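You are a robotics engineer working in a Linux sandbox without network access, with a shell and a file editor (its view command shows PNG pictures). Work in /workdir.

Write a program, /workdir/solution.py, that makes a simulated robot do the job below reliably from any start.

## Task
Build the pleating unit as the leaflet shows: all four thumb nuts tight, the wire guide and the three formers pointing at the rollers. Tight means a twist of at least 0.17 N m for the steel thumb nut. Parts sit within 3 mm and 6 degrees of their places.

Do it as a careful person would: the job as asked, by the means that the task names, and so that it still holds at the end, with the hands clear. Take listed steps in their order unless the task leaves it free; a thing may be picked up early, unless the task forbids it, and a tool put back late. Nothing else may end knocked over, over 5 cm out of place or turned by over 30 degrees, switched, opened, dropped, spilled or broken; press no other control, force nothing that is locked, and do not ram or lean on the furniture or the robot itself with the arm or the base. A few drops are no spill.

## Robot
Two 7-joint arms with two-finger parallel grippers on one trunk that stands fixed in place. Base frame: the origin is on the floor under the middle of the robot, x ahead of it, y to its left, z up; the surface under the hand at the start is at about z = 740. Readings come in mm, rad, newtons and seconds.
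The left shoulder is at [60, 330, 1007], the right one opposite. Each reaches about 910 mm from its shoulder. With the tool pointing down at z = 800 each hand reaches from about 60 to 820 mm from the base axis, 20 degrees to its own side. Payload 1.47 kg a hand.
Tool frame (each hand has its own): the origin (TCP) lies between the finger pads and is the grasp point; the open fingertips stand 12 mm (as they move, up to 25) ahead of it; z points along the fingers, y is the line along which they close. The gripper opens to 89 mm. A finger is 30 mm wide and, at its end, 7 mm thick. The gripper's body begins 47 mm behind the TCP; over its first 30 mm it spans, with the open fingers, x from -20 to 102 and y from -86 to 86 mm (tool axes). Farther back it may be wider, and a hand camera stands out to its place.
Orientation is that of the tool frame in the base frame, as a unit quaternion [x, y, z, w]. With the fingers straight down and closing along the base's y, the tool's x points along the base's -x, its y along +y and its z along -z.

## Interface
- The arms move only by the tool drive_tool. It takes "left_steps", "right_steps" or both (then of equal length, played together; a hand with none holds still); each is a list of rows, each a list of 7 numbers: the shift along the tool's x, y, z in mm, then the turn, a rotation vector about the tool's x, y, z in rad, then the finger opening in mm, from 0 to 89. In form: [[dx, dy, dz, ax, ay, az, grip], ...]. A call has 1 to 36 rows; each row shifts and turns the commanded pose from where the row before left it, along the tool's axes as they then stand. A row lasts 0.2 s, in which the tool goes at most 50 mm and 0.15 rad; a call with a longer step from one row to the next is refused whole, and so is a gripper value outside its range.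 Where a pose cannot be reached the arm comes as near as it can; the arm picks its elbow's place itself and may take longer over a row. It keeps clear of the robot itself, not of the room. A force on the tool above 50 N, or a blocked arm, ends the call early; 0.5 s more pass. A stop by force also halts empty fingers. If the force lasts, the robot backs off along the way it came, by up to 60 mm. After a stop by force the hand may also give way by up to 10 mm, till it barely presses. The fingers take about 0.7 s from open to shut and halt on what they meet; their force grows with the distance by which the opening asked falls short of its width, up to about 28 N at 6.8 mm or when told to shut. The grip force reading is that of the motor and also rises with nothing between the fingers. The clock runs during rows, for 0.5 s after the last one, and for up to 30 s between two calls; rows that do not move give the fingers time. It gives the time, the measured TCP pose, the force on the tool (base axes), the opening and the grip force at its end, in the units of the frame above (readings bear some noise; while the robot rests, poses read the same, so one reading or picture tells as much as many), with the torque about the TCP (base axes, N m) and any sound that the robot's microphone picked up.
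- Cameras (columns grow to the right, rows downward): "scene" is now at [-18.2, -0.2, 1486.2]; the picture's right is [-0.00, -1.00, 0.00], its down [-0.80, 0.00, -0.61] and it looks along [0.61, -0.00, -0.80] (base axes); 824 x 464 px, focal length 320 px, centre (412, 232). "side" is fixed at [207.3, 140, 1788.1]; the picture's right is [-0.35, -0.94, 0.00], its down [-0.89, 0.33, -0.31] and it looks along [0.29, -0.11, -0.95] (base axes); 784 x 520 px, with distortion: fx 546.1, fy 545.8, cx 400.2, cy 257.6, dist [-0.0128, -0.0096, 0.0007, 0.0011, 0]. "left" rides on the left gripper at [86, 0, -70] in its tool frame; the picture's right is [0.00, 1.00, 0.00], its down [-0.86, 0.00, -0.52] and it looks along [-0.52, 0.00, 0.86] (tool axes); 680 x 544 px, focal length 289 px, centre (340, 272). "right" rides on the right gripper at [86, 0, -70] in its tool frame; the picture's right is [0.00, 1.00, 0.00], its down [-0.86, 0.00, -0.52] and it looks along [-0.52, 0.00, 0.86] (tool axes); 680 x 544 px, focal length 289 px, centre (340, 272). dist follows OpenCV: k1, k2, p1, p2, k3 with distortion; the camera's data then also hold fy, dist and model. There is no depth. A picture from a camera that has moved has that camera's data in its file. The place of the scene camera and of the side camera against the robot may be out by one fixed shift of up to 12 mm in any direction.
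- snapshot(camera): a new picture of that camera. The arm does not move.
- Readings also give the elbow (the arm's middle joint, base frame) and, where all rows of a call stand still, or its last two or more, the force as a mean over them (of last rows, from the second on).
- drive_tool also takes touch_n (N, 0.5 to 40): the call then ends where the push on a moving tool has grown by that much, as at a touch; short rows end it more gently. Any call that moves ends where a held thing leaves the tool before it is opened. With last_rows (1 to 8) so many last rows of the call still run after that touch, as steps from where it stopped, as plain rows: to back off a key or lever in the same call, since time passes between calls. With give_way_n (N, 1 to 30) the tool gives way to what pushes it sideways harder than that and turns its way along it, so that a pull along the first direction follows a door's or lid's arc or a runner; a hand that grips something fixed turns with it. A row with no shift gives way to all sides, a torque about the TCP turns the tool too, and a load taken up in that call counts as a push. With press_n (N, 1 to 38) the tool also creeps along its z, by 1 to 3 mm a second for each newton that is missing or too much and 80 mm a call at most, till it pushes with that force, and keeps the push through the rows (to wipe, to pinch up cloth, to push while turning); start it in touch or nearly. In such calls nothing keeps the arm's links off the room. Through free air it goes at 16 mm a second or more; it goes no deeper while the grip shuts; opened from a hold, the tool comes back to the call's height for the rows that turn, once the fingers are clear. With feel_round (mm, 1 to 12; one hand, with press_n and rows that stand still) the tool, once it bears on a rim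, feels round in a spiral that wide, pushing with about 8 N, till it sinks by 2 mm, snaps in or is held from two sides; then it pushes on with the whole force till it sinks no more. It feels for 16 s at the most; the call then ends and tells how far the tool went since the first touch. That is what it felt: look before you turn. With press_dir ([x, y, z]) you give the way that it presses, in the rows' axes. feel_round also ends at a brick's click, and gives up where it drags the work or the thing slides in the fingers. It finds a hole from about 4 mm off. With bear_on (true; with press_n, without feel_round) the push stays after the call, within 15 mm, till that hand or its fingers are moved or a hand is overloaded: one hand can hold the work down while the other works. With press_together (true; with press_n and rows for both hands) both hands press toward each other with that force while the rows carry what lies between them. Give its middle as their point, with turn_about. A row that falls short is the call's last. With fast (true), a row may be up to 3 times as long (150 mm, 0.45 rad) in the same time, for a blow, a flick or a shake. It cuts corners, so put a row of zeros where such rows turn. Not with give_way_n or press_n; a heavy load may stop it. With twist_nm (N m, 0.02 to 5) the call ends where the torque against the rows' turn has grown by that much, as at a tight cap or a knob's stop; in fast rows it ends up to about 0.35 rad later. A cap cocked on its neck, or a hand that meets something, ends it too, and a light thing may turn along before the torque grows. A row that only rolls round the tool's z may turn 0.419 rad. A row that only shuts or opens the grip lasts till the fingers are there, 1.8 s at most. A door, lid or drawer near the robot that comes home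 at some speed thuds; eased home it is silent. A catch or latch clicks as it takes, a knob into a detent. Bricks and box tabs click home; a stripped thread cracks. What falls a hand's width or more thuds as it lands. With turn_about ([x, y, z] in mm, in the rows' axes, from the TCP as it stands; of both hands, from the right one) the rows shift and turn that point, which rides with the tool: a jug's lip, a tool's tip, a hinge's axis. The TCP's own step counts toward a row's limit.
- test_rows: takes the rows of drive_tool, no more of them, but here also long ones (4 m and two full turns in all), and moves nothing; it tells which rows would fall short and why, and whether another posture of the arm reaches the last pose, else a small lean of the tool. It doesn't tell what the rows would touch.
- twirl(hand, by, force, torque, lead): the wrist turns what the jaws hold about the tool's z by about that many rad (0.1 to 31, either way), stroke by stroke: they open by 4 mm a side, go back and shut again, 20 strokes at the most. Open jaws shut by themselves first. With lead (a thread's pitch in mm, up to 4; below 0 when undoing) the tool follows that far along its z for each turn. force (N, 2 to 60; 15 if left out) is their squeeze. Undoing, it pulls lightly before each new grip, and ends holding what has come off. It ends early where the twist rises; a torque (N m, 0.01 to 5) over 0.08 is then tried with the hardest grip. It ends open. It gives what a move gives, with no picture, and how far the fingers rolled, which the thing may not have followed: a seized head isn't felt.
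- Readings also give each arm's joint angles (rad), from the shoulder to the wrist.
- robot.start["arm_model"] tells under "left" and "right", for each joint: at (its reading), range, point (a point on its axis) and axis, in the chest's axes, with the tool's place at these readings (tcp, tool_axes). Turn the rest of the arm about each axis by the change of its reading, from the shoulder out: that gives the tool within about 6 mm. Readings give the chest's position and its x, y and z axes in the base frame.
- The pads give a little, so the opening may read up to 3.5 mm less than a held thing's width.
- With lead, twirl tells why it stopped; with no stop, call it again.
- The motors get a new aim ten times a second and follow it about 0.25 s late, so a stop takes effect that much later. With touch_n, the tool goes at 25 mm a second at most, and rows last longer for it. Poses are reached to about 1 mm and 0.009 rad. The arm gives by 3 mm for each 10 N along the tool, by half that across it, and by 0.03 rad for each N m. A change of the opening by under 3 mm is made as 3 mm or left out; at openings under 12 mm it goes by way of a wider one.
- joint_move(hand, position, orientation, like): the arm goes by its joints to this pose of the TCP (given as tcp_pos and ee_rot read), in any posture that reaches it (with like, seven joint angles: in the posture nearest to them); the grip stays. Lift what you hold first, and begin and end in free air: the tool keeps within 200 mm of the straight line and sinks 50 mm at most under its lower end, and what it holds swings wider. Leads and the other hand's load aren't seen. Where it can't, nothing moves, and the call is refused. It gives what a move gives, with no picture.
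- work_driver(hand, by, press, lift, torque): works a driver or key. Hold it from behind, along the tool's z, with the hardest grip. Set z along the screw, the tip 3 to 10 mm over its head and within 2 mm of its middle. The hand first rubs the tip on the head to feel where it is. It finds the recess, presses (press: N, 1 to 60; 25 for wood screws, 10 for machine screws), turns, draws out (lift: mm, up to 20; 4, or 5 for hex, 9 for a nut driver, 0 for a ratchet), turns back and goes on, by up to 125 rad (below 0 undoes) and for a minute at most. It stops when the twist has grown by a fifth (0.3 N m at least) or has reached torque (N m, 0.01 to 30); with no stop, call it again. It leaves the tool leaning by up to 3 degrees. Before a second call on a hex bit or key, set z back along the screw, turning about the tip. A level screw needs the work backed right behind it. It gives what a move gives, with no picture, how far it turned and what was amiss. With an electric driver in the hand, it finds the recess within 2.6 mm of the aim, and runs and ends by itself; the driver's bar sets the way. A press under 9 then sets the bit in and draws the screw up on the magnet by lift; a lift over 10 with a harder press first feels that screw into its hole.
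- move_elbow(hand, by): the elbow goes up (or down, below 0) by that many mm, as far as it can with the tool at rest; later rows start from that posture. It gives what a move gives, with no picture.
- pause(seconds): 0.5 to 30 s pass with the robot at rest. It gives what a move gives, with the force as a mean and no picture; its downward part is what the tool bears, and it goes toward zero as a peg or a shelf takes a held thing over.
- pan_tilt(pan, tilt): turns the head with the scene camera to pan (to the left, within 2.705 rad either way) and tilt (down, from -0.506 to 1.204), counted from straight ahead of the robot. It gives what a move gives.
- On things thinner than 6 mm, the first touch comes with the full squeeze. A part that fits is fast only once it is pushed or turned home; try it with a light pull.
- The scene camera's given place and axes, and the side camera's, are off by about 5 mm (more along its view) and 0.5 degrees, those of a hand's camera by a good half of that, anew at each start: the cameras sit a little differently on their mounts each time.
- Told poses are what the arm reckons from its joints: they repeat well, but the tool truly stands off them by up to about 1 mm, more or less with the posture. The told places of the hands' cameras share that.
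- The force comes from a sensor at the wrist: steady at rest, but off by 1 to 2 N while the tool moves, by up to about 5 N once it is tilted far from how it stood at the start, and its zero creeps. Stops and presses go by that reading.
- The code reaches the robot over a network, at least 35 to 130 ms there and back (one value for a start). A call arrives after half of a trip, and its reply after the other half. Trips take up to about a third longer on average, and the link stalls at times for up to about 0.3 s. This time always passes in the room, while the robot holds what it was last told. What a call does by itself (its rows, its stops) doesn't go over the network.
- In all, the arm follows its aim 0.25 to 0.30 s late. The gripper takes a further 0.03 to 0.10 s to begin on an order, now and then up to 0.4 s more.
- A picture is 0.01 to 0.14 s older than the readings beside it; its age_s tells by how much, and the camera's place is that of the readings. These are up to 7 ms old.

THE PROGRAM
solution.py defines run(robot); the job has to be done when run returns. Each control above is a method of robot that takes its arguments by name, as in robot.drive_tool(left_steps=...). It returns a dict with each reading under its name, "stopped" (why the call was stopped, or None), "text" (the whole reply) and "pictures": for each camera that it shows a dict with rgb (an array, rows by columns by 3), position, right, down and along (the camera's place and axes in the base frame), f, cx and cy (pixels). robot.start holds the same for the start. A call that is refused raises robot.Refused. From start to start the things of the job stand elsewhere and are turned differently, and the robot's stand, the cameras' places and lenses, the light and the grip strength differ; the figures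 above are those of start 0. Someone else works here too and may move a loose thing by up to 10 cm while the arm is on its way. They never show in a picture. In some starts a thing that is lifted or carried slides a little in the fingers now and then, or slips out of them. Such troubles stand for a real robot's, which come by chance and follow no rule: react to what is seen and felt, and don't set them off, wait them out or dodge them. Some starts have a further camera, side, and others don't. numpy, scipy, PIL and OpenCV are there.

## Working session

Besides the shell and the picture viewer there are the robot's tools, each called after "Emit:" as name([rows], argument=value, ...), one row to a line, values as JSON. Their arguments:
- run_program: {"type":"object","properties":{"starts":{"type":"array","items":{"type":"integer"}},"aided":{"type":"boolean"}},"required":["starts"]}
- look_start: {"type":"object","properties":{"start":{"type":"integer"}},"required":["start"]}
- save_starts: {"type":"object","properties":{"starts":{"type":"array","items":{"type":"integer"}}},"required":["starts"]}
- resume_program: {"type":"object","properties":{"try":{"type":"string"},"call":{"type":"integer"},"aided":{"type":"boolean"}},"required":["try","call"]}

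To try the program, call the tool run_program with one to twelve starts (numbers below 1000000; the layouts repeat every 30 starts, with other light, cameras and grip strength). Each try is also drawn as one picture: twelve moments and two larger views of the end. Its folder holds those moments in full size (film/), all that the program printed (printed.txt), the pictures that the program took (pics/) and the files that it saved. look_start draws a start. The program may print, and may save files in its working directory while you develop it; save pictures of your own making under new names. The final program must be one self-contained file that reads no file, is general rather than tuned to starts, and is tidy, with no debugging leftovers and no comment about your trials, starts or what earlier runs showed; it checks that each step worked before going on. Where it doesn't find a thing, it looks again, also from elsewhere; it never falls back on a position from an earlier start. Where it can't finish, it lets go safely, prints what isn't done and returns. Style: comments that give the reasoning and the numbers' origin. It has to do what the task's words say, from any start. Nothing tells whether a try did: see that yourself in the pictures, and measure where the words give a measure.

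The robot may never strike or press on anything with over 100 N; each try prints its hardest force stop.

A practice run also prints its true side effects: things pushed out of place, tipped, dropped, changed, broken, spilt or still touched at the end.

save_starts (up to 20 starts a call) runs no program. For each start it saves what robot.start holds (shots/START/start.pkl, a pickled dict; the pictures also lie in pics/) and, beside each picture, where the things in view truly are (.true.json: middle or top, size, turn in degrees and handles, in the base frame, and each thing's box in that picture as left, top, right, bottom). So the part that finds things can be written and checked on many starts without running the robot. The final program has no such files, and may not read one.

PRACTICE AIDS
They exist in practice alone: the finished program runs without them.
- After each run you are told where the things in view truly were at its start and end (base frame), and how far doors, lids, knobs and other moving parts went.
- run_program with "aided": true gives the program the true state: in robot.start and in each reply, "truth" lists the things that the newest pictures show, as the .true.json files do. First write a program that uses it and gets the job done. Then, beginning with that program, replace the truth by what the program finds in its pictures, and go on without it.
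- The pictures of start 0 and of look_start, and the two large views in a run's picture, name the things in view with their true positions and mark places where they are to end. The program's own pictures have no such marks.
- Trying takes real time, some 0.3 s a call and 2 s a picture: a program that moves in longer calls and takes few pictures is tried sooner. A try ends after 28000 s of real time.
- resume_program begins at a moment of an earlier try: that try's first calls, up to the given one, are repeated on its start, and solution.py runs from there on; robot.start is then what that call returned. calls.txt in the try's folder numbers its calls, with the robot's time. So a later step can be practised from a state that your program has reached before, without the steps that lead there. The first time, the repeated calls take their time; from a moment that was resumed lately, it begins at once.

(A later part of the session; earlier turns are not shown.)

```bash
cd /workdir && cat src/c_view.py
```

```text
# ---------------------------------------------------------------- one picture

CAMERA_AXES = pose(turn=-np.arctan2(86, 143) * Y) @ pose_of_axes((0, 0, 0), Y, -X, Z)


class View:
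    """A hand camera's picture with the camera's pose and a colour class for each pixel."""

    def __init__(self, picture, tcp, opening, mount=None, tint=None):
        self.rgb = picture["rgb"].astype(np.float32)
        self.focal = picture["f"]
        self.centre = np.array([picture["cx"], picture["cy"]]) - 0.5   # pixel middles are whole numbers
        self.size = np.array(self.rgb.shape[1::-1])
        self.opening = opening
        # The picture's axes are given more finely than the tool's quaternion.
        u, _, vt = np.linalg.svd(np.column_stack([picture[k] for k in ("right", "down", "along")]))
        self.tool = pose_of_axes(tcp, *(u @ vt @ CAMERA_AXES[:3, :3].T).T)
        self.set_mount(mount)
        self.tint = self.table_tint() if tint is None else tint
        self.paint = self.classify()

    def place(self, mount):
        self.camera = self.tool @ pose(CAMERA_AT) @ CAMERA_AXES @ mount
        self.eye = self.camera[:3, 3]

    def set_mount(self, mount):
        """mount: how the camera truly sits against its drawing; None while that is unknown."""
        self.place(np.eye(4) if mount is None else mount)
        self.fingers = Shape(step=100)
        for T, half in finger_boxes(self.opening):
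            self.fingers.prism(rectangle(-half[0], half[0], -half[1], half[1]), -half[2], half[2], BLACK, T)
        # The gripper's body fills the rows from 465 on; an unknown mount shifts the fingers by 15 px.
        hand = self.outline(self.fingers, self.tool, 15 if mount is None else 3)
        hand[465:] = True
        self.open = ~hand

    def project(self, points):
        q = (points - self.eye) @ self.camera[:3, :3]
        return q[..., :2] / np.maximum(q[..., 2:], 5.0) * self.focal + self.centre

    def on_level(self, pixels, z):
        """Where the rays through these pixels meet the height z (far away if they don't)."""
        q = (np.asarray(pixels, float) - self.centre) / self.focal
        rays = np.concatenate([q, np.ones(q.shape[:-1] + (1,))], -1) @ self.camera[:3, :3].T
        return self.eye + rays * (z - self.eye[2]) / np.minimum(rays[..., 2:], -1e-3)

    def inside(self, pixels, border=3):
        return ((pixels >= border) & (pixels < self.size - 1 - border)).all(-1)

    def look_up(self, image, pixels):
        u, v = np.moveaxis(np.clip(np.round(pixels), 0, self.size - 1).astype(int), -1, 0)
        return image[v, u]

    def outline(self, shape, T, grow=0):
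        """Mask of the pixels that the shape covers."""
        mask = np.zeros(self.rgb.shape[:2], np.uint8)
        for solid in shape.solids:
            fill(mask, self.project(apply(T, solid.corners)), 1)
        if grow:
            mask = cv2.dilate(mask, cv2.getStructuringElement(cv2.MORPH_ELLIPSE, (2 * grow + 1,) * 2))
        return mask > 0

    def showing(self, area):
        """Mask of the pixels that look at this piece (x0, x1, y0, y1) of the table."""
        x, y, _ = np.moveaxis(self.on_level(np.indices(self.size).T, TABLE), -1, 0)
        return (x > area[0]) & (x < area[1]) & (y > area[2]) & (y < area[3]) & self.open

    def table_tint(self):
        """The table's colour with green as 1. It is the commonest colour; clipped pixels don't count."""
        rgb = self.rgb[self.showing((300, 780, -480, 560))]
        rgb = rgb[(rgb[:, 1] > np.percentile(rgb[:, 1], 30))]
        rgb = rgb[rgb[:, 1] <= max(245, np.percentile(rgb[:, 1], 15))]
        return np.median(rgb / rgb[:, 1:2], 0)

    def classify(self):
        """Colours are taken against the table's, which removes the camera's cast and exposure."""
        smooth = cv2.GaussianBlur(self.rgb, (0, 0), 0.8)
        rgb = smooth / self.tint.astype(np.float32)
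        hue, sat, value = cv2.split(cv2.cvtColor(rgb, cv2.COLOR_RGB2HSV))
        # The table is pale green, so against it grey steel lacks green, by 7 % or so.
        soft = cv2.GaussianBlur(rgb, (0, 0), 1.0)
        pink = (soft[..., 0] + soft[..., 2]) / (2 * soft[..., 1] + 1) - 1
        table = value[self.open & (sat < 0.05) & (value > 60)]
        value = value / (np.percentile(table, 70) if len(table) > 500 else np.percentile(value, 90))
        paint = np.full(hue.shape, BARE, np.uint8)
        paint[(pink > 0.024) & ((smooth[..., 1] < 245) | (value > 1.1)) | (value > 1.3)] = STEEL
        paint[(value < 0.6) & (sat > 0.1) & (hue > 200) & (hue < 305)] = SLATE
        paint[value < 0.36] = BLACK
        # Hues: red 3, orange 20, gold 36 and yellow 42, green 143, blue 224, purple 264.
        for code, first, last, least in ((RED, -20, 11, 0.4), (ORANGE, 11, 28, 0.4), (AMBER, 28, 65, 0.35),
                                         (GREEN, 110, 175, 0.3), (BLUE, 205, 243, 0.42), (PURPLE, 250, 290, 0.3)):
            paint[((hue - first) % 360 < last - first) & (sat > least) & (value > 0.22)] = code
        return paint

    def edge_points(self, shape, T, hiders=()):
        """The shape's edge points that face the camera and that nothing hides, with their directions."""
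        eye = apply(inv(T), self.eye)
        at, along, one, other = shape.edges.transpose(1, 0, 2)
        front = [((eye - at) * normal).sum(1) > 0 for normal in (one, other)]
        bend = (one * other).sum(1)
        facet = (bend > 0.9) & (bend < 0.9999)     # between facets of a round wall: seen only in outline
        keep = (front[0] ^ front[1]) | (front[0] & ~facet)
        at, along = at[keep], along[keep]
        points = apply(T, at)
        pixels = self.project(points)
        seen = self.inside(pixels, 5) & (pixels[:, 1] < 465)
        seen &= self.look_up(self.open, pixels) | (apply(inv(self.tool), points)[:, 2] < 45)
        for body, B in [(shape, T), (self.fingers, self.tool), *hiders]:
            index = np.flatnonzero(seen)
            seen[index[hidden(body, B, points[index], self.eye)]] = False
        return at[seen], along[seen]

    def match_edges(self, T, at, along, span):
        """Looks across each model edge for the strongest change of colour within `span` pixels.

        Gives the normals in the picture, the pixels found and the steepness there.
        """
        if not len(at):
            return np.zeros((0, 2)), np.zeros((0, 2)), np.zeros(0)
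        pixels = self.project(apply(T, at))
        tangent = unit(self.project(apply(T, at + 0.1 * along)) - pixels)
        normal = tangent[:, ::-1] * (1, -1)
        steps = np.arange(-span - 1.5, span + 1.6, 0.5)
        profile = 0
        for aside in (-1, 0, 1):
            q = ((pixels + aside * tangent)[:, None] + steps[:, None] * normal[:, None]).astype(np.float32)
            profile = profile + cv2.remap(self.rgb, q[..., 0], q[..., 1], cv2.INTER_LINEAR,
                                          borderMode=cv2.BORDER_REPLICATE) / 3
        slope = np.linalg.norm(profile[:, 2:] - profile[:, :-2], axis=2)
        steps = steps[1:-1]
        peak = (slope[:, 2:-2] >= slope[:, 1:-3]) & (slope[:, 2:-2] >= slope[:, 3:-1])
        # The root keeps a faint edge in place from losing to a strong one farther off.
        score = peak * np.sqrt(slope[:, 2:-2]) * np.exp(-(steps[2:-2] / span) ** 2)
        i, rows = score.argmax(1) + 2, np.arange(len(at))
        a, b, c = (slope[rows, i + k] for k in (-2, 0, 2))
        offset = steps[i] + np.clip(0.5 * (a - c) / np.minimum(a - 2 * b + c, -1e-6), -0.5, 0.5)
        return normal, pixels + offset[:, None] * normal, b * (score.max(1) > 0)

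    def fit(self, shape, T, spread, axes=np.eye(4), spans=(5, 3, 2, 1.5), hiders=()):
        """Moves the pose till the model's edges lie on the picture's.

        spread: how far it may be off, as three shifts and three turns along `axes`.
        Gives the pose and the share of the model's edges that the picture bears out.
        """
        R, spread, change, support = axes[:3, :3], np.asarray(spread, float), np.zeros(6), 0.0
        start = T
        for span in spans:
            at, along = self.edge_points(shape, T, hiders)
            if len(at) < 12:
                return T, 0.0
            normal, found, slope = self.match_edges(T, at, along, span)
            trust = np.clip((slope - 2) / 8, 0, 1)     # grain alone gives 2 grey levels a pixel
            for _ in range(4):
                points = apply(T, at)
                pixels = self.project(points)
                miss = ((found - pixels) * normal).sum(1)
                # Pixels along the normal for each mm that a point moves.
                depth = (points - self.eye) @ self.camera[:3, 2]
                lean = -((pixels - self.centre) * normal).sum(1)
                pull = np.column_stack([normal * self.focal, lean]) / depth[:, None] @ self.camera[:3, :3].T
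                J = np.hstack([pull @ R, np.cross(points - T[:3, 3], pull) @ R]) * spread
                weight = trust / (1 + (miss / max(0.4, span / 3)) ** 2) ** 2
                change += spread * np.linalg.solve(J.T * weight @ J + np.eye(6),
                                                   J.T @ (weight * miss) - change / np.maximum(spread, 1e-9))
                T = pose(start[:3, 3] + R @ change[:3], R @ change[3:]) @ shifted(start, -start[:3, 3])
            support = np.mean((abs(miss) < 0.9) & (slope > 3.5))
            if shape.long and span == spans[0]:
                # An end must fall within a pixel. One step of a roller looks much like the next,
                # so a shift far beyond the expected has to fit clearly better.
                shifts = np.arange(-26, 26.1, np.clip(1.6 * depth.min() / self.focal, 0.5, 1.3))
                scores = np.array([self.ends(T @ pose(x * X), at, along)[0] for x in shifts])
                shift = shifts[np.argmax(scores * np.where(abs(shifts) > max(4, 4 * spread[0]), 0.7, 1))]
                start, T = shifted(start, shift * T[:3, 0]), shifted(T, shift * T[:3, 0])
        return T, min(support, self.ends(T, at, along)[1] + 0.2) if shape.long else support

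    def ends(self, T, at, along):
        """How steep the picture is on the edges across a long part's axis, and the share of them borne out."""
        across = abs(along[:, 0]) < 0.5
        at, along = at[across], along[across]
        normal, found, slope = self.match_edges(T, at, along, 1.5)
        pixels = self.project(apply(T, at))
        weight = (normal * unit(self.project(apply(T, at + X)) - pixels)).sum(1) ** 4
        weight = weight / (weight.sum() + 1e-9) * (abs(((found - pixels) * normal).sum(1)) < 1.3)
        return weight @ np.sqrt(slope), weight @ (slope > 3.5)

    def evidence(self, shape, T):
        """Edge points borne out, less those that are not. A notch or hole on the right face tips this."""
        at, along = self.edge_points(shape, T)
        normal, found, slope = self.match_edges(T, at, along, 1.5)
        miss = ((found - self.project(apply(T, at))) * normal).sum(1)
        return 2 * np.count_nonzero((abs(miss) < 0.9) & (slope > 3.5)) - len(at)

    def best_fit(self, kind, guesses, handicap, spread, axes, hiders=()):
        """Fits from each guess, with a handicap for unlikely poses.

        Gives the best pose, and the shares of its edges and of its colours that are borne out:
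        none of them if the picture shows the part pointing another way.
        """
        shape, fits = kind.shape, []
        for guess in guesses:
            T, support = self.fit(shape, guess, spread, axes, (4, 2.5, 1.5), hiders)
            fits.append((support - handicap(T), support, T))
        fits = sorted(fits, key=lambda f: -f[0])[:5]
        colours = [self.agreement(shape, T)[0] for _, _, T in fits]
        (_, support, T), right = max(zip(fits, colours), key=lambda f: f[0][0] + 0.5 * f[1])
        dbg("   fit", support, right)  #D
        for other in kind.lookalikes(T)[1:]:
            other, _ = self.fit(shape, other, (0.5, 0.5, 0.5, 0.01, 0.01, 0.02), spans=(2, 1.5))
            if self.evidence(shape, other) > self.evidence(shape, T):
                dbg("   WRONGWAY")  #D
                return T, 0.0, 0.0
        return T, support, right

    def render(self, shape, T, scale=1.0):
        """The colour classes that the shape would show, on a canvas of its own, and that canvas's corner."""
        eye = apply(inv(T), self.eye)
        polygons = [np.clip(self.project(apply(T, s.corners)), -300, 980) for s in shape.solids]
        low = np.floor(np.vstack(polygons).min(0)) - 5
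        size = np.ceil((np.vstack(polygons).max(0) + 5 - low) * scale).astype(int)
        drawn = np.zeros(size[::-1], np.uint8)
        facing = [s.planes[s.planes[:, :3] @ eye > s.planes[:, 3]] for s in shape.solids]
        # Another solid is in front of the main one if it lies beyond a face that the eye sees.
        ahead = [(s.corners @ facing[0][:, :3].T > facing[0][:, 3] - 0.1).all(0).any() for s in shape.solids]
        for k in sorted(range(len(ahead)), key=lambda k: (bool(ahead[k]), k == 0)):
            solid, faces, polygon = shape.solids[k], facing[k], (polygons[k] - low) * scale
            if solid.paint == STEEL:
                # Steel that mirrors the table looks like the table, so only faces that mirror upward count.
                fill(drawn, polygon, UNSEEN)
                sight = unit(solid.corners.mean(0) - eye)
                upward = (sight - 2 * (faces[:, :3] @ sight)[:, None] * faces[:, :3]) @ T[2, :3] > 0.1
                polygon = polygon[(abs(solid.corners @ faces[upward, :3].T - faces[upward, 3]) < 1e-6).any(1)]
            if len(polygon):
                fill(drawn, polygon, solid.paint)
        for ring, normal in shape.holes:
            if (eye - ring[0]) @ normal > 0:
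                fill(drawn, (self.project(apply(T, ring)) - low) * scale, BLACK)
        return drawn, low

    def window(self, image, low, size, scale=1.0):
        """A piece of a class image, from the corner `low` on; UNSEEN beyond the picture."""
        M = np.array([[1 / scale, 0, low[0]], [0, 1 / scale, low[1]]])
        return cv2.warpAffine(image, M, tuple(int(n) for n in size), borderValue=UNSEEN,
                              flags=cv2.INTER_NEAREST | cv2.WARP_INVERSE_MAP)

    def agreement(self, shape, T, classes=None):
        """Shares of the shape: in its right colour, shown as bare table or plate, and in view.

        Its own colour spilling over the outline counts against the first.
        """
        drawn, low = self.render(shape, T)
        classes = np.where(self.open, self.paint, UNSEEN).astype(np.uint8) if classes is None else classes
        shown = self.window(classes, low, drawn.shape[::-1])
        body = (drawn > 0).astype(np.uint8)
        judged = (drawn > 0) & (drawn != UNSEEN)
        seen = judged & (shown != UNSEEN)
        if not seen.any():
            return 0.0, 0.0, 0.0
        ring = cv2.dilate(body, np.ones((9, 9))) > cv2.dilate(body, np.ones((5, 5)))
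        paint = shape.solids[0].paint
        right = (shown == drawn) | (drawn == BLACK) & (shown == paint)     # a far hole blurs away
        spill = np.mean(shown[ring] == paint)
        return (right[seen].mean() - 0.5 * spill, np.isin(shown[seen], (BARE, SLATE)).mean(),
                seen.sum() / judged.sum())

    def slide(self, shape, T, classes, blob_area, reach):
        """Shifts a guessed pose level, by up to `reach` mm, to where its colours fit best."""
        per_mm = self.focal / ((T[:3, 3] - self.eye) @ self.camera[:3, 2])
        scale = min(1.0, 0.6 / per_mm)
        drawn, low = self.render(shape, T, scale)
        margin = int(reach * per_mm * scale) + 1
        shown = self.window(classes, low - margin / scale, np.add(drawn.shape[::-1], 2 * margin), scale)

        def overlap(a, b):
            return cv2.matchTemplate(a.astype(np.float32), b.astype(np.float32), cv2.TM_CCORR)

        paint = shape.solids[0].paint
        covered = overlap(shown == paint, drawn == paint)
        right = covered + sum(overlap(shown == p, drawn == p) for p in {STEEL, BLACK} - {paint} if p in drawn)
        judged = (drawn > 0) & (drawn != UNSEEN)
        union = judged.sum() - 0.7 * overlap(shown == UNSEEN, judged) + 1
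        score = right / (union + np.maximum(blob_area * scale ** 2 - covered, 0))
        _, best, _, where = cv2.minMaxLoc(score)
        pixel = self.project(T[:3, 3]) + (np.array(where) - margin) / scale
        return best, shifted(T, self.on_level(pixel, T[2, 3]) - T[:3, 3])


def fill(image, pixels, value):
    """Paints the convex hull of the pixels, placed to a sixteenth of a pixel."""
    hull = cv2.convexHull(np.round(np.clip(pixels, -3000, 3000) * 16).astype(np.int32))
    cv2.fillConvexPoly(image, hull, int(value), shift=4)


def hidden(shape, T, points, eye):
    """Which points a shape hides from the eye. It is shrunk by 0.3 mm, not to hide its own edges."""
    points, eye = apply(inv(T), points), apply(inv(T), eye)
    out = np.zeros(len(points), bool)
    for solid in shape.solids:
        normals, reach = solid.planes[:, :3], solid.planes[:, 3] - 0.3
        rate = (points - eye) @ normals.T
        t = (reach - normals @ eye) / np.where(abs(rate) < 1e-9, 1e-9, rate)
        out |= np.where(rate < 0, t, 0).max(1) < np.minimum(np.where(rate < 0, 1, t).min(1), 1)
    return out
```

```bash
cd /workdir && cat src/d_world.py
```

```text
# ---------------------------------------------------------------- the things on the table

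LEAFLET = Shape().prism(rectangle(0, 12, -212, 212), 0, 305, STEEL)   # A3 on a board; origin at its foot
LEAFLET_LEAN = 0.52
# The rack's two slots are 68 mm apart and hold a roller's axis 24 mm over the table.
RACK = (Shape().prism(rectangle(-72, 72, -10, 10), 0, 8, STEEL)
        .prism(rectangle(52, 72, -58, 58), 0, 20, STEEL).prism(rectangle(-72, -52, -58, 58), 0, 20, STEEL))
RACK_SLOT, RACK_AXIS = 34.0, 24.0


def find_plate(views, share):
    """The rough pose at which the plate's outline takes in the most slate and the least bare table.

    None if less than that share of its face shows.
    """
    cell = 2.5
    x, y = np.meshgrid(np.arange(330, 900, cell), np.arange(-400, 500, cell))
    grid = np.stack([x, y, np.full(x.shape, TABLE + PLATE_TOP)], -1)
    votes = np.zeros(x.shape)
    for view in views:
        pixels = view.project(grid)
        paint = view.look_up(view.paint, pixels)
        seen = view.inside(pixels) & view.look_up(view.open, pixels)
        votes += seen * ((paint == SLATE) + 0.7 * (paint == BLACK) - (paint == BARE))    # in shadow, slate is black
    around = grid[:125, :125, :2] - grid[62, 62, :2]
    best = (share * 4 * np.prod(PLATE_HALF), None)
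    for yaw in np.arange(-1.0, 1.0, 0.025):      # the pegs are on the robot's side
        within = PLATE_HALF - abs(around @ pose(turn=yaw * Z)[:2, :2])
        stencil = np.clip(within.min(-1) / cell + 0.5, 0, 1)
        _, area, _, (column, row) = cv2.minMaxLoc(cv2.filter2D(np.clip(votes, -1, 1), -1, stencil) * cell ** 2)
        if area > best[0]:
            best = (area, at_height(pose(grid[row, column], yaw * Z), TABLE))
    return best[1]


def find_leaflet(views, plate):
    """The leaflet stands behind the plate: white just inside its edges, bare table just outside."""
    along, up = np.linspace(-205, 205, 30), np.linspace(8, 120, 12)
    probes = [np.vstack([np.column_stack([0 * along + min(d, 0), along, 0 * along + max(d, 0)])]
                        + [np.column_stack([0 * up, 0 * up + s * (210 - d), up]) for s in (-1, 1)])
              for d in (5, -6)]
    grid = np.stack(np.meshgrid(np.arange(150, 330, 3), np.arange(-140, 141, 5), [0]), -1).reshape(-1, 3)
    best = (-np.inf, None)
    for yaw in np.arange(-0.2, 0.201, 0.02):
        lean = pose(turn=yaw * Z) @ pose(turn=LEAFLET_LEAN * Y)
        score = 0
        for probe, wanted in zip(probes, (STEEL, BARE)):
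            points = apply(plate, grid[:, None] + apply(lean, probe))
            for view in views:
                pixels = view.project(points)
                score = score + (view.inside(pixels) & view.look_up(view.open & (view.paint == wanted), pixels)).sum(1)
        if score.max() > best[0]:
            best = (score.max(), plate @ shifted(lean, grid[score.argmax()]))
    return best[1]


def calibrate(views, plate):
    """Finds how one hand's camera truly sits, from views of the plate at several turns of the hand.

    The mount is off by about 3 mm and 0.3 degrees, each told pose by a few tenths of a mm.
    Gives the mount, the plate's pose as this arm reckons it, and the median miss in pixels.
    """
    spread = np.r_[[8, 8, 0.05], [4] * 3, [0.008] * 3, np.tile([0.3] * 3 + [0.001] * 3, len(views))]

    def unpack(x):
        x = x * spread
        T = pose(plate[:3, 3] + (x[0], x[1], 0), rotvec(plate) + x[2] * Z)
        return T, pose(x[3:6], x[6:9]), [pose(d[:3], d[3:]) for d in x[9:].reshape(-1, 6)]

    def misses(x):
        T, mount, slips = unpack(x)
        out = []
        for view, slip, (at, normal, found) in zip(views, slips, matches):
            view.place(mount @ slip)
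            out.append(((found - view.project(apply(T, at))) * normal).sum(1))
        return np.concatenate(out)

    def cost(x):
        scale = max(0.3, span / 5)
        miss = misses(x) / scale
        return np.r_[np.sign(miss) * np.sqrt(np.log1p(miss ** 2)) * scale, 0.5 * x]

    x = np.zeros(len(spread))
    for span in (16, 10, 6, 3, 2, 1.5):
        T, mount, slips = unpack(x)
        matches = []
        for view, slip in zip(views, slips):
            view.place(mount @ slip)
            at, along = view.edge_points(PLATE, T)
            if span > 3:     # at first only the outline, which nothing else resembles
                outline = np.max(abs(at[:, :2]) - PLATE_HALF, 1) > -1
                at, along = at[outline], along[outline]
            normal, found, slope = view.match_edges(T, at, along, span)
            matches.append((at[slope > 8], normal[slope > 8], found[slope > 8]))
        x = least_squares(cost, x, max_nfev=8).x
    T, mount, _ = unpack(x)
    return mount, T, np.median(abs(misses(x)))


@dataclass(eq=False)
class Part:
    kind: Kind
    T: np.ndarray
    propped: bool = False    # it lies on or against something else, so no resting pose fits
    quality: float = 0.0
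    view: View = None        # the last view that bore it out
    stamp: int = 0

    def boxes(self):
        return self.kind.shape.boxes(self.T)

    def range(self, view):
        return np.linalg.norm(view.eye - self.T[:3, 3])

    def sureness(self):
        """From afar, or with a free pose, a model fits other things too."""
        return self.quality - 0.1 * self.propped - self.range(self.view) / 1500


class World:
    """What is known of the table: plate, leaflet, rack, the loose parts and the fitted ones."""

    def __init__(self, plate, leaflet):
        self.plate, self.leaflet, self.rack = plate, leaflet, None
        self.rack_range = np.inf     # from how far off the rack's place was seen
        self.loose, self.fitted = [], []
        self.clock = 0
        self.dropped = set()     # kinds of which a part may have fallen over

    def area(self, margin=0):
        """The table's top, which is 1200 x 840 mm with the plate in its middle."""
        x, y = self.plate[:2, 3]
        return x - 400 + margin, x + 410 - margin, y - 588 + margin, y + 588 - margin

    def floor(self, at):
        on_plate = (abs(apply(inv(self.plate), at)[:2]) < PLATE_HALF).all()
        return TABLE + PLATE_TOP * on_plate

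    def on_plate(self, T):
        return self.floor(T[:3, 3]) > TABLE

    def of_kind(self, kind):
        return [p for p in self.loose if p.kind is kind]

    def hiders(self, plate):
        """Shapes and poses of the fitted parts, with the plate taken to be at that pose."""
        return [(part.kind.shape, plate @ inv(self.plate) @ part.T) for part in self.fitted]

    def forget(self, part):
        """Drops this sighting. If a later view has borne the part out, that sighting stays."""
        self.loose = [p for p in self.loose if p is not part]

    def obstacles(self, but=None):
        """Boxes round everything, but for one loose part or the loose parts of one kind."""
        boxes = PLATE.boxes(self.plate) + LEAFLET.boxes(self.leaflet)
        if self.rack is not None:
            boxes += RACK.boxes(self.rack)
        parts = [p for p in self.loose if p is not but and p.kind is not but] + self.fitted
        return boxes + [b for p in parts for b in p.boxes()]

    def read(self, view, doubted=None):
        """Updates the loose parts from a view: follows the known ones, then explains what is left."""
        self.clock += 1
        classes = np.where(view.showing(self.area()), view.paint, UNSEEN).astype(np.uint8)
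        classes[view.outline(LEAFLET, self.leaflet, 6)] = UNSEEN
        # What is known to be there is masked only where it shows its own colours: a part may lie in front.
        posts = Shape()
        posts.solids = PLATE.solids[1:]
        face = cv2.erode(view.outline(PLATE, self.plate).astype(np.uint8), np.ones((7, 7))) > 0
        dull = np.isin(classes, (STEEL, BLACK, BARE, SLATE))
        classes[view.outline(posts, self.plate, 2) & dull] = UNSEEN
        classes[view.outline(PLATE, self.plate, 3) & ~face & (classes == STEEL)] = UNSEEN
        for part in self.fitted:
            classes[view.outline(part.kind.shape, part.T, 3) & (dull | (classes == part.kind.paint))] = UNSEEN
        for kind in KINDS:
            if kind is NUT and self.rack is not None:
                classes[view.outline(RACK, self.rack, 2) & (classes == STEEL)] = UNSEEN
            for part in self.of_kind(kind):
                self.follow(view, part, classes, part is doubted)
            wanted = kind.count - sum(p.kind is kind for p in self.fitted)
            if sum(p.stamp == self.clock for p in self.of_kind(kind)) < wanted:
                self.search(view, kind, classes, len(self.of_kind(kind)) < wanted and kind in self.dropped)
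            # More of a kind than there are: the least sure one is something else.
            for part in sorted(self.of_kind(kind), key=Part.sureness, reverse=True)[wanted:]:
                self.loose.remove(part)
            for part in self.of_kind(kind):
                classes[view.outline(kind.shape, part.T, 2)] = UNSEEN
                if kind.family == "roller":
                    self.note_rack(part)

    def note_rack(self, roller):
        """A roller at rack height tells where the rack is: the bare one has the nearer slot."""
        if abs(roller.T[2, 3] - TABLE - RACK_AXIS) < 0.1 and roller.range(roller.view) < self.rack_range:
            self.rack_range = roller.range(roller.view)
            across = roller.T[:3, 1] * np.sign(roller.T[0, 1])
            towards = 1 if roller.kind is BARE_ROLLER else -1
            self.rack = at_height(shifted(roller.T, towards * RACK_SLOT * across), TABLE)

    def judge(self, view, kind, T, propped, classes, spans=(5, 3, 2, 1.5)):
        """Refines a pose. Gives the part with its quality (0 to 1), and its share in view."""
        guesses, likely = [T], T[2, 3]
        if kind.family == "roller" and not propped:
            # It lies on the floor or in the rack; from afar, its place tells which better than its size does.
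            levels = (self.floor(T[:3, 3]) + 16, TABLE + RACK_AXIS)
            likely = levels[self.rack is None or bool(distance(T, self.rack) < 80)]
            # Bare flanks are fainter than their highlights, so close guesses are tried.
            spans = (2.5, 2, 1.5)
            guesses = [pose(view.on_level(view.project(T[:3, 3]), z), (heading(T[:3, 0]) + a) * Z) @ pose(y * Y)
                       for z in levels for y in (0, -1.7, 1.7, -3.4, 3.4) for a in (0, -0.025, 0.025)]
        spread = (5, 5, 5, 0.15, 0.15, 0.15) if propped else (5, 5, 0, 0, 0, 0.15)
        T, support = max((view.fit(kind.shape, T, spread, spans=spans) for T in guesses),
                         key=lambda fit: fit[1] - 0.06 * (abs(fit[0][2, 3] - likely) > 1))
        right, _, share = view.agreement(kind.shape, T, classes)
        lowest = kind.shape.corners(T)[:, 2].min()
        in_plate = clearance(kind.shape.boxes(T), PLATE.boxes(self.plate)[:1]) < -8
        # A blade that mirrors the table may leave hardly any colour to see; then the edges must be plain.
        sound = (min(right, support) > 0.4 or support > 0.8) and lowest > TABLE - 4 and not in_plate
        if propped and kind.turns(T) % 1 == 0 and lowest < self.floor(T[:3, 3]) + 4:
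            sound = False        # it is as good as resting, and the resting pose is the surer one
        quality = sound * max((right + support) / 2, support - 0.12)
        return Part(kind, T, propped, quality, view, self.clock), share

    def follow(self, view, part, classes, doubted):
        """Bears a known part out, or forgets it where bare table shows."""
        kind = part.kind
        right, bare, share = view.agreement(kind.shape, part.T, classes)
        if share < 0.5:          # too little to judge by, but it mustn't be taken for another part
            if right > 0.55:
                classes[view.outline(kind.shape, part.T, 4)] = UNSEEN
            return
        there = right > 0.55 and not doubted
        # If it is still there, only a whole view from about as near can better the sighting.
        afresh = not there or share > 0.9 and part.range(view) < 1.15 * part.range(part.view)
        poses = kind.lookalikes(part.T) if part.T[2, 2] > 0.99 else [part.T]
        found = [self.judge(view, kind, T, part.propped, classes)[0] for T in poses if afresh]
        found = [new for new in found if new.quality > max(0.6, part.quality - (0.1 if there else 0.2))]
        patch = view.outline(kind.shape, part.T, 4) & (classes == kind.paint)
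        if doubted and kind in self.dropped and patch.sum() > 30:      # which way up it lies is judged anew
            found += self.explain(view, kind, classes, np.argwhere(patch).mean(0)[::-1], patch.sum(), True)
        if found:
            new = self.loose[self.loose.index(part)] = self.likeliest(view, found)
            classes[view.outline(kind.shape, new.T, 2)] = UNSEEN
        elif there:
            part.stamp = self.clock
            classes[view.outline(kind.shape, part.T, 3)] = UNSEEN
        elif bare > 0.5 and (kind.paint != STEEL or view.evidence(kind.shape, part.T) < 0):
            self.forget(part)    # seen aslant, steel can take the table's colour, so its edges must be gone too

    def search(self, view, kind, classes, dropped):
        """Tries the kind's poses on each unexplained patch of its colour."""
        mask = (classes == kind.paint).astype(np.uint8)
        if kind.paint in (STEEL, BLACK):     # drop the thin rims that blur draws round other things
            mask = cv2.morphologyEx(cv2.morphologyEx(mask, cv2.MORPH_OPEN, np.ones((3, 3))),
                                    cv2.MORPH_CLOSE, np.ones((3, 3)))
        else:                                # a blade or tube may cut a block's patch in two
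            mask = cv2.morphologyEx(mask, cv2.MORPH_CLOSE, np.ones((9, 9)))
        count, labels, stats, middles = cv2.connectedComponentsWithStats(mask)
        least, most = {"roller": (1500, 16000), "saddle": (500, 6000), "nut": (120, 2500),
                       "former": (60, 2500)}[kind.family]     # mm^2 that such a patch can have
        for k in 1 + np.argsort(-stats[1:count, cv2.CC_STAT_AREA]):
            at = view.on_level(middles[k], TABLE + 15)
            depth = (at - view.eye) @ view.camera[:3, 2]
            area = np.count_nonzero(classes[labels == k] == kind.paint)
            if depth < 520 and least < area * (depth / view.focal) ** 2 < most:
                found = self.explain(view, kind, classes, middles[k], area, dropped)
                if found:
                    new = self.likeliest(view, found)
                    rivals = [p for p in self.loose if p.stamp < self.clock and clearance(p.boxes(), new.boxes()) < -4]
                    if not any(p.quality > new.quality and p.range(p.view) < new.range(view) for p in rivals):
                        self.loose = [p for p in self.loose if p not in rivals] + [new]
                    classes[view.outline(kind.shape, new.T, 2)] = UNSEEN

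    def guesses(self, view, kind, classes, pixel, area, rest, floor):
        """The turns and places at which a resting pose best covers the patch."""
        reach, step = (45, 0.08) if kind.family == "roller" else (16, 0.2)
        lift = (rest @ kind.shape.solids[0].box[0])[:3, 3]
        at = view.on_level(pixel, floor + lift[2])
        halves = any(np.allclose(rest @ twin, HALF_TURNS[1] @ rest, atol=0.01) for twin in kind.twins)
        yaws = [0.0] if kind is NUT and abs(rest[2, 2]) > 0.9 else np.arange(0, np.pi * (2 - halves), step)
        slid = [view.slide(kind.shape, pose(at, yaw * Z) @ shifted(rest, -lift), classes, area, reach) for yaw in yaws]
        best = sorted(slid, key=lambda g: -g[0])[:3 if rest[2, 2] > 0.9 else 16]   # tumbled, its patch says less
        slid = [view.slide(kind.shape, T, classes, area, 6) for _, T in best]
        return [T for score, T in slid if score > 0.25]

    def explain(self, view, kind, classes, pixel, area, dropped):
        """The poses that explain a patch. Only a dropped part can lie otherwise than upright."""
        def judged(poses, propped, spans):
            parts = [self.judge(view, kind, T, propped, classes, spans) for T in poses]
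            return [part for part, share in parts if share > 0.6 and part.quality > 0.62 + 0.1 * part.propped]

        floor = self.floor(view.on_level(pixel, TABLE + 20)) + 5 * (kind.family == "roller")
        rests = kind.rests if kind in self.dropped else kind.rests[:1]
        poses = [T for rest in rests for T in self.guesses(view, kind, classes, pixel, area, rest, floor)]
        found = judged(poses, False, (7, 4, 3, 2, 1.5))
        # A thin tube adds little to a patch, so the best guesses may all point the wrong way.
        upright = [part.T for part in found if part.T[2, 2] > 0.99]
        found += judged([other for T in upright for other in kind.lookalikes(T)[1:]], False, (5, 3, 2, 1.5))
        if dropped and not any(part.quality > 0.85 for part in found):
            poses += [T for rest in rests for T in self.guesses(view, kind, classes, pixel, area, rest, floor + 35)[:1]]
            poses = sorted(poses, key=lambda T: -view.agreement(kind.shape, T, classes)[0])[:8]
            leans = [0 * X] + [s * axis for s in (-0.3, 0.3) for axis in (X, Y, Z)]
            found += judged([T @ pose(turn=lean) for T in poses for lean in leans], True, (12, 8, 5, 3, 2, 1.5))
        return found

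    def likeliest(self, view, found):
        """A free pose can always fit a little better than a resting one, so it needs something to lean on."""
        def handicap(part):
            if not part.propped:
                return 0.0
            return 0.05 if clearance(part.boxes(), self.obstacles(but=part.kind)) < 4 else 0.15

        best = max(p.quality - handicap(p) for p in found)
        close = [p for p in found if p.quality - handicap(p) > best - 0.05]
        return max(close, key=lambda p: view.evidence(p.kind.shape, p.T) * (1 - 3 * handicap(p)))
```

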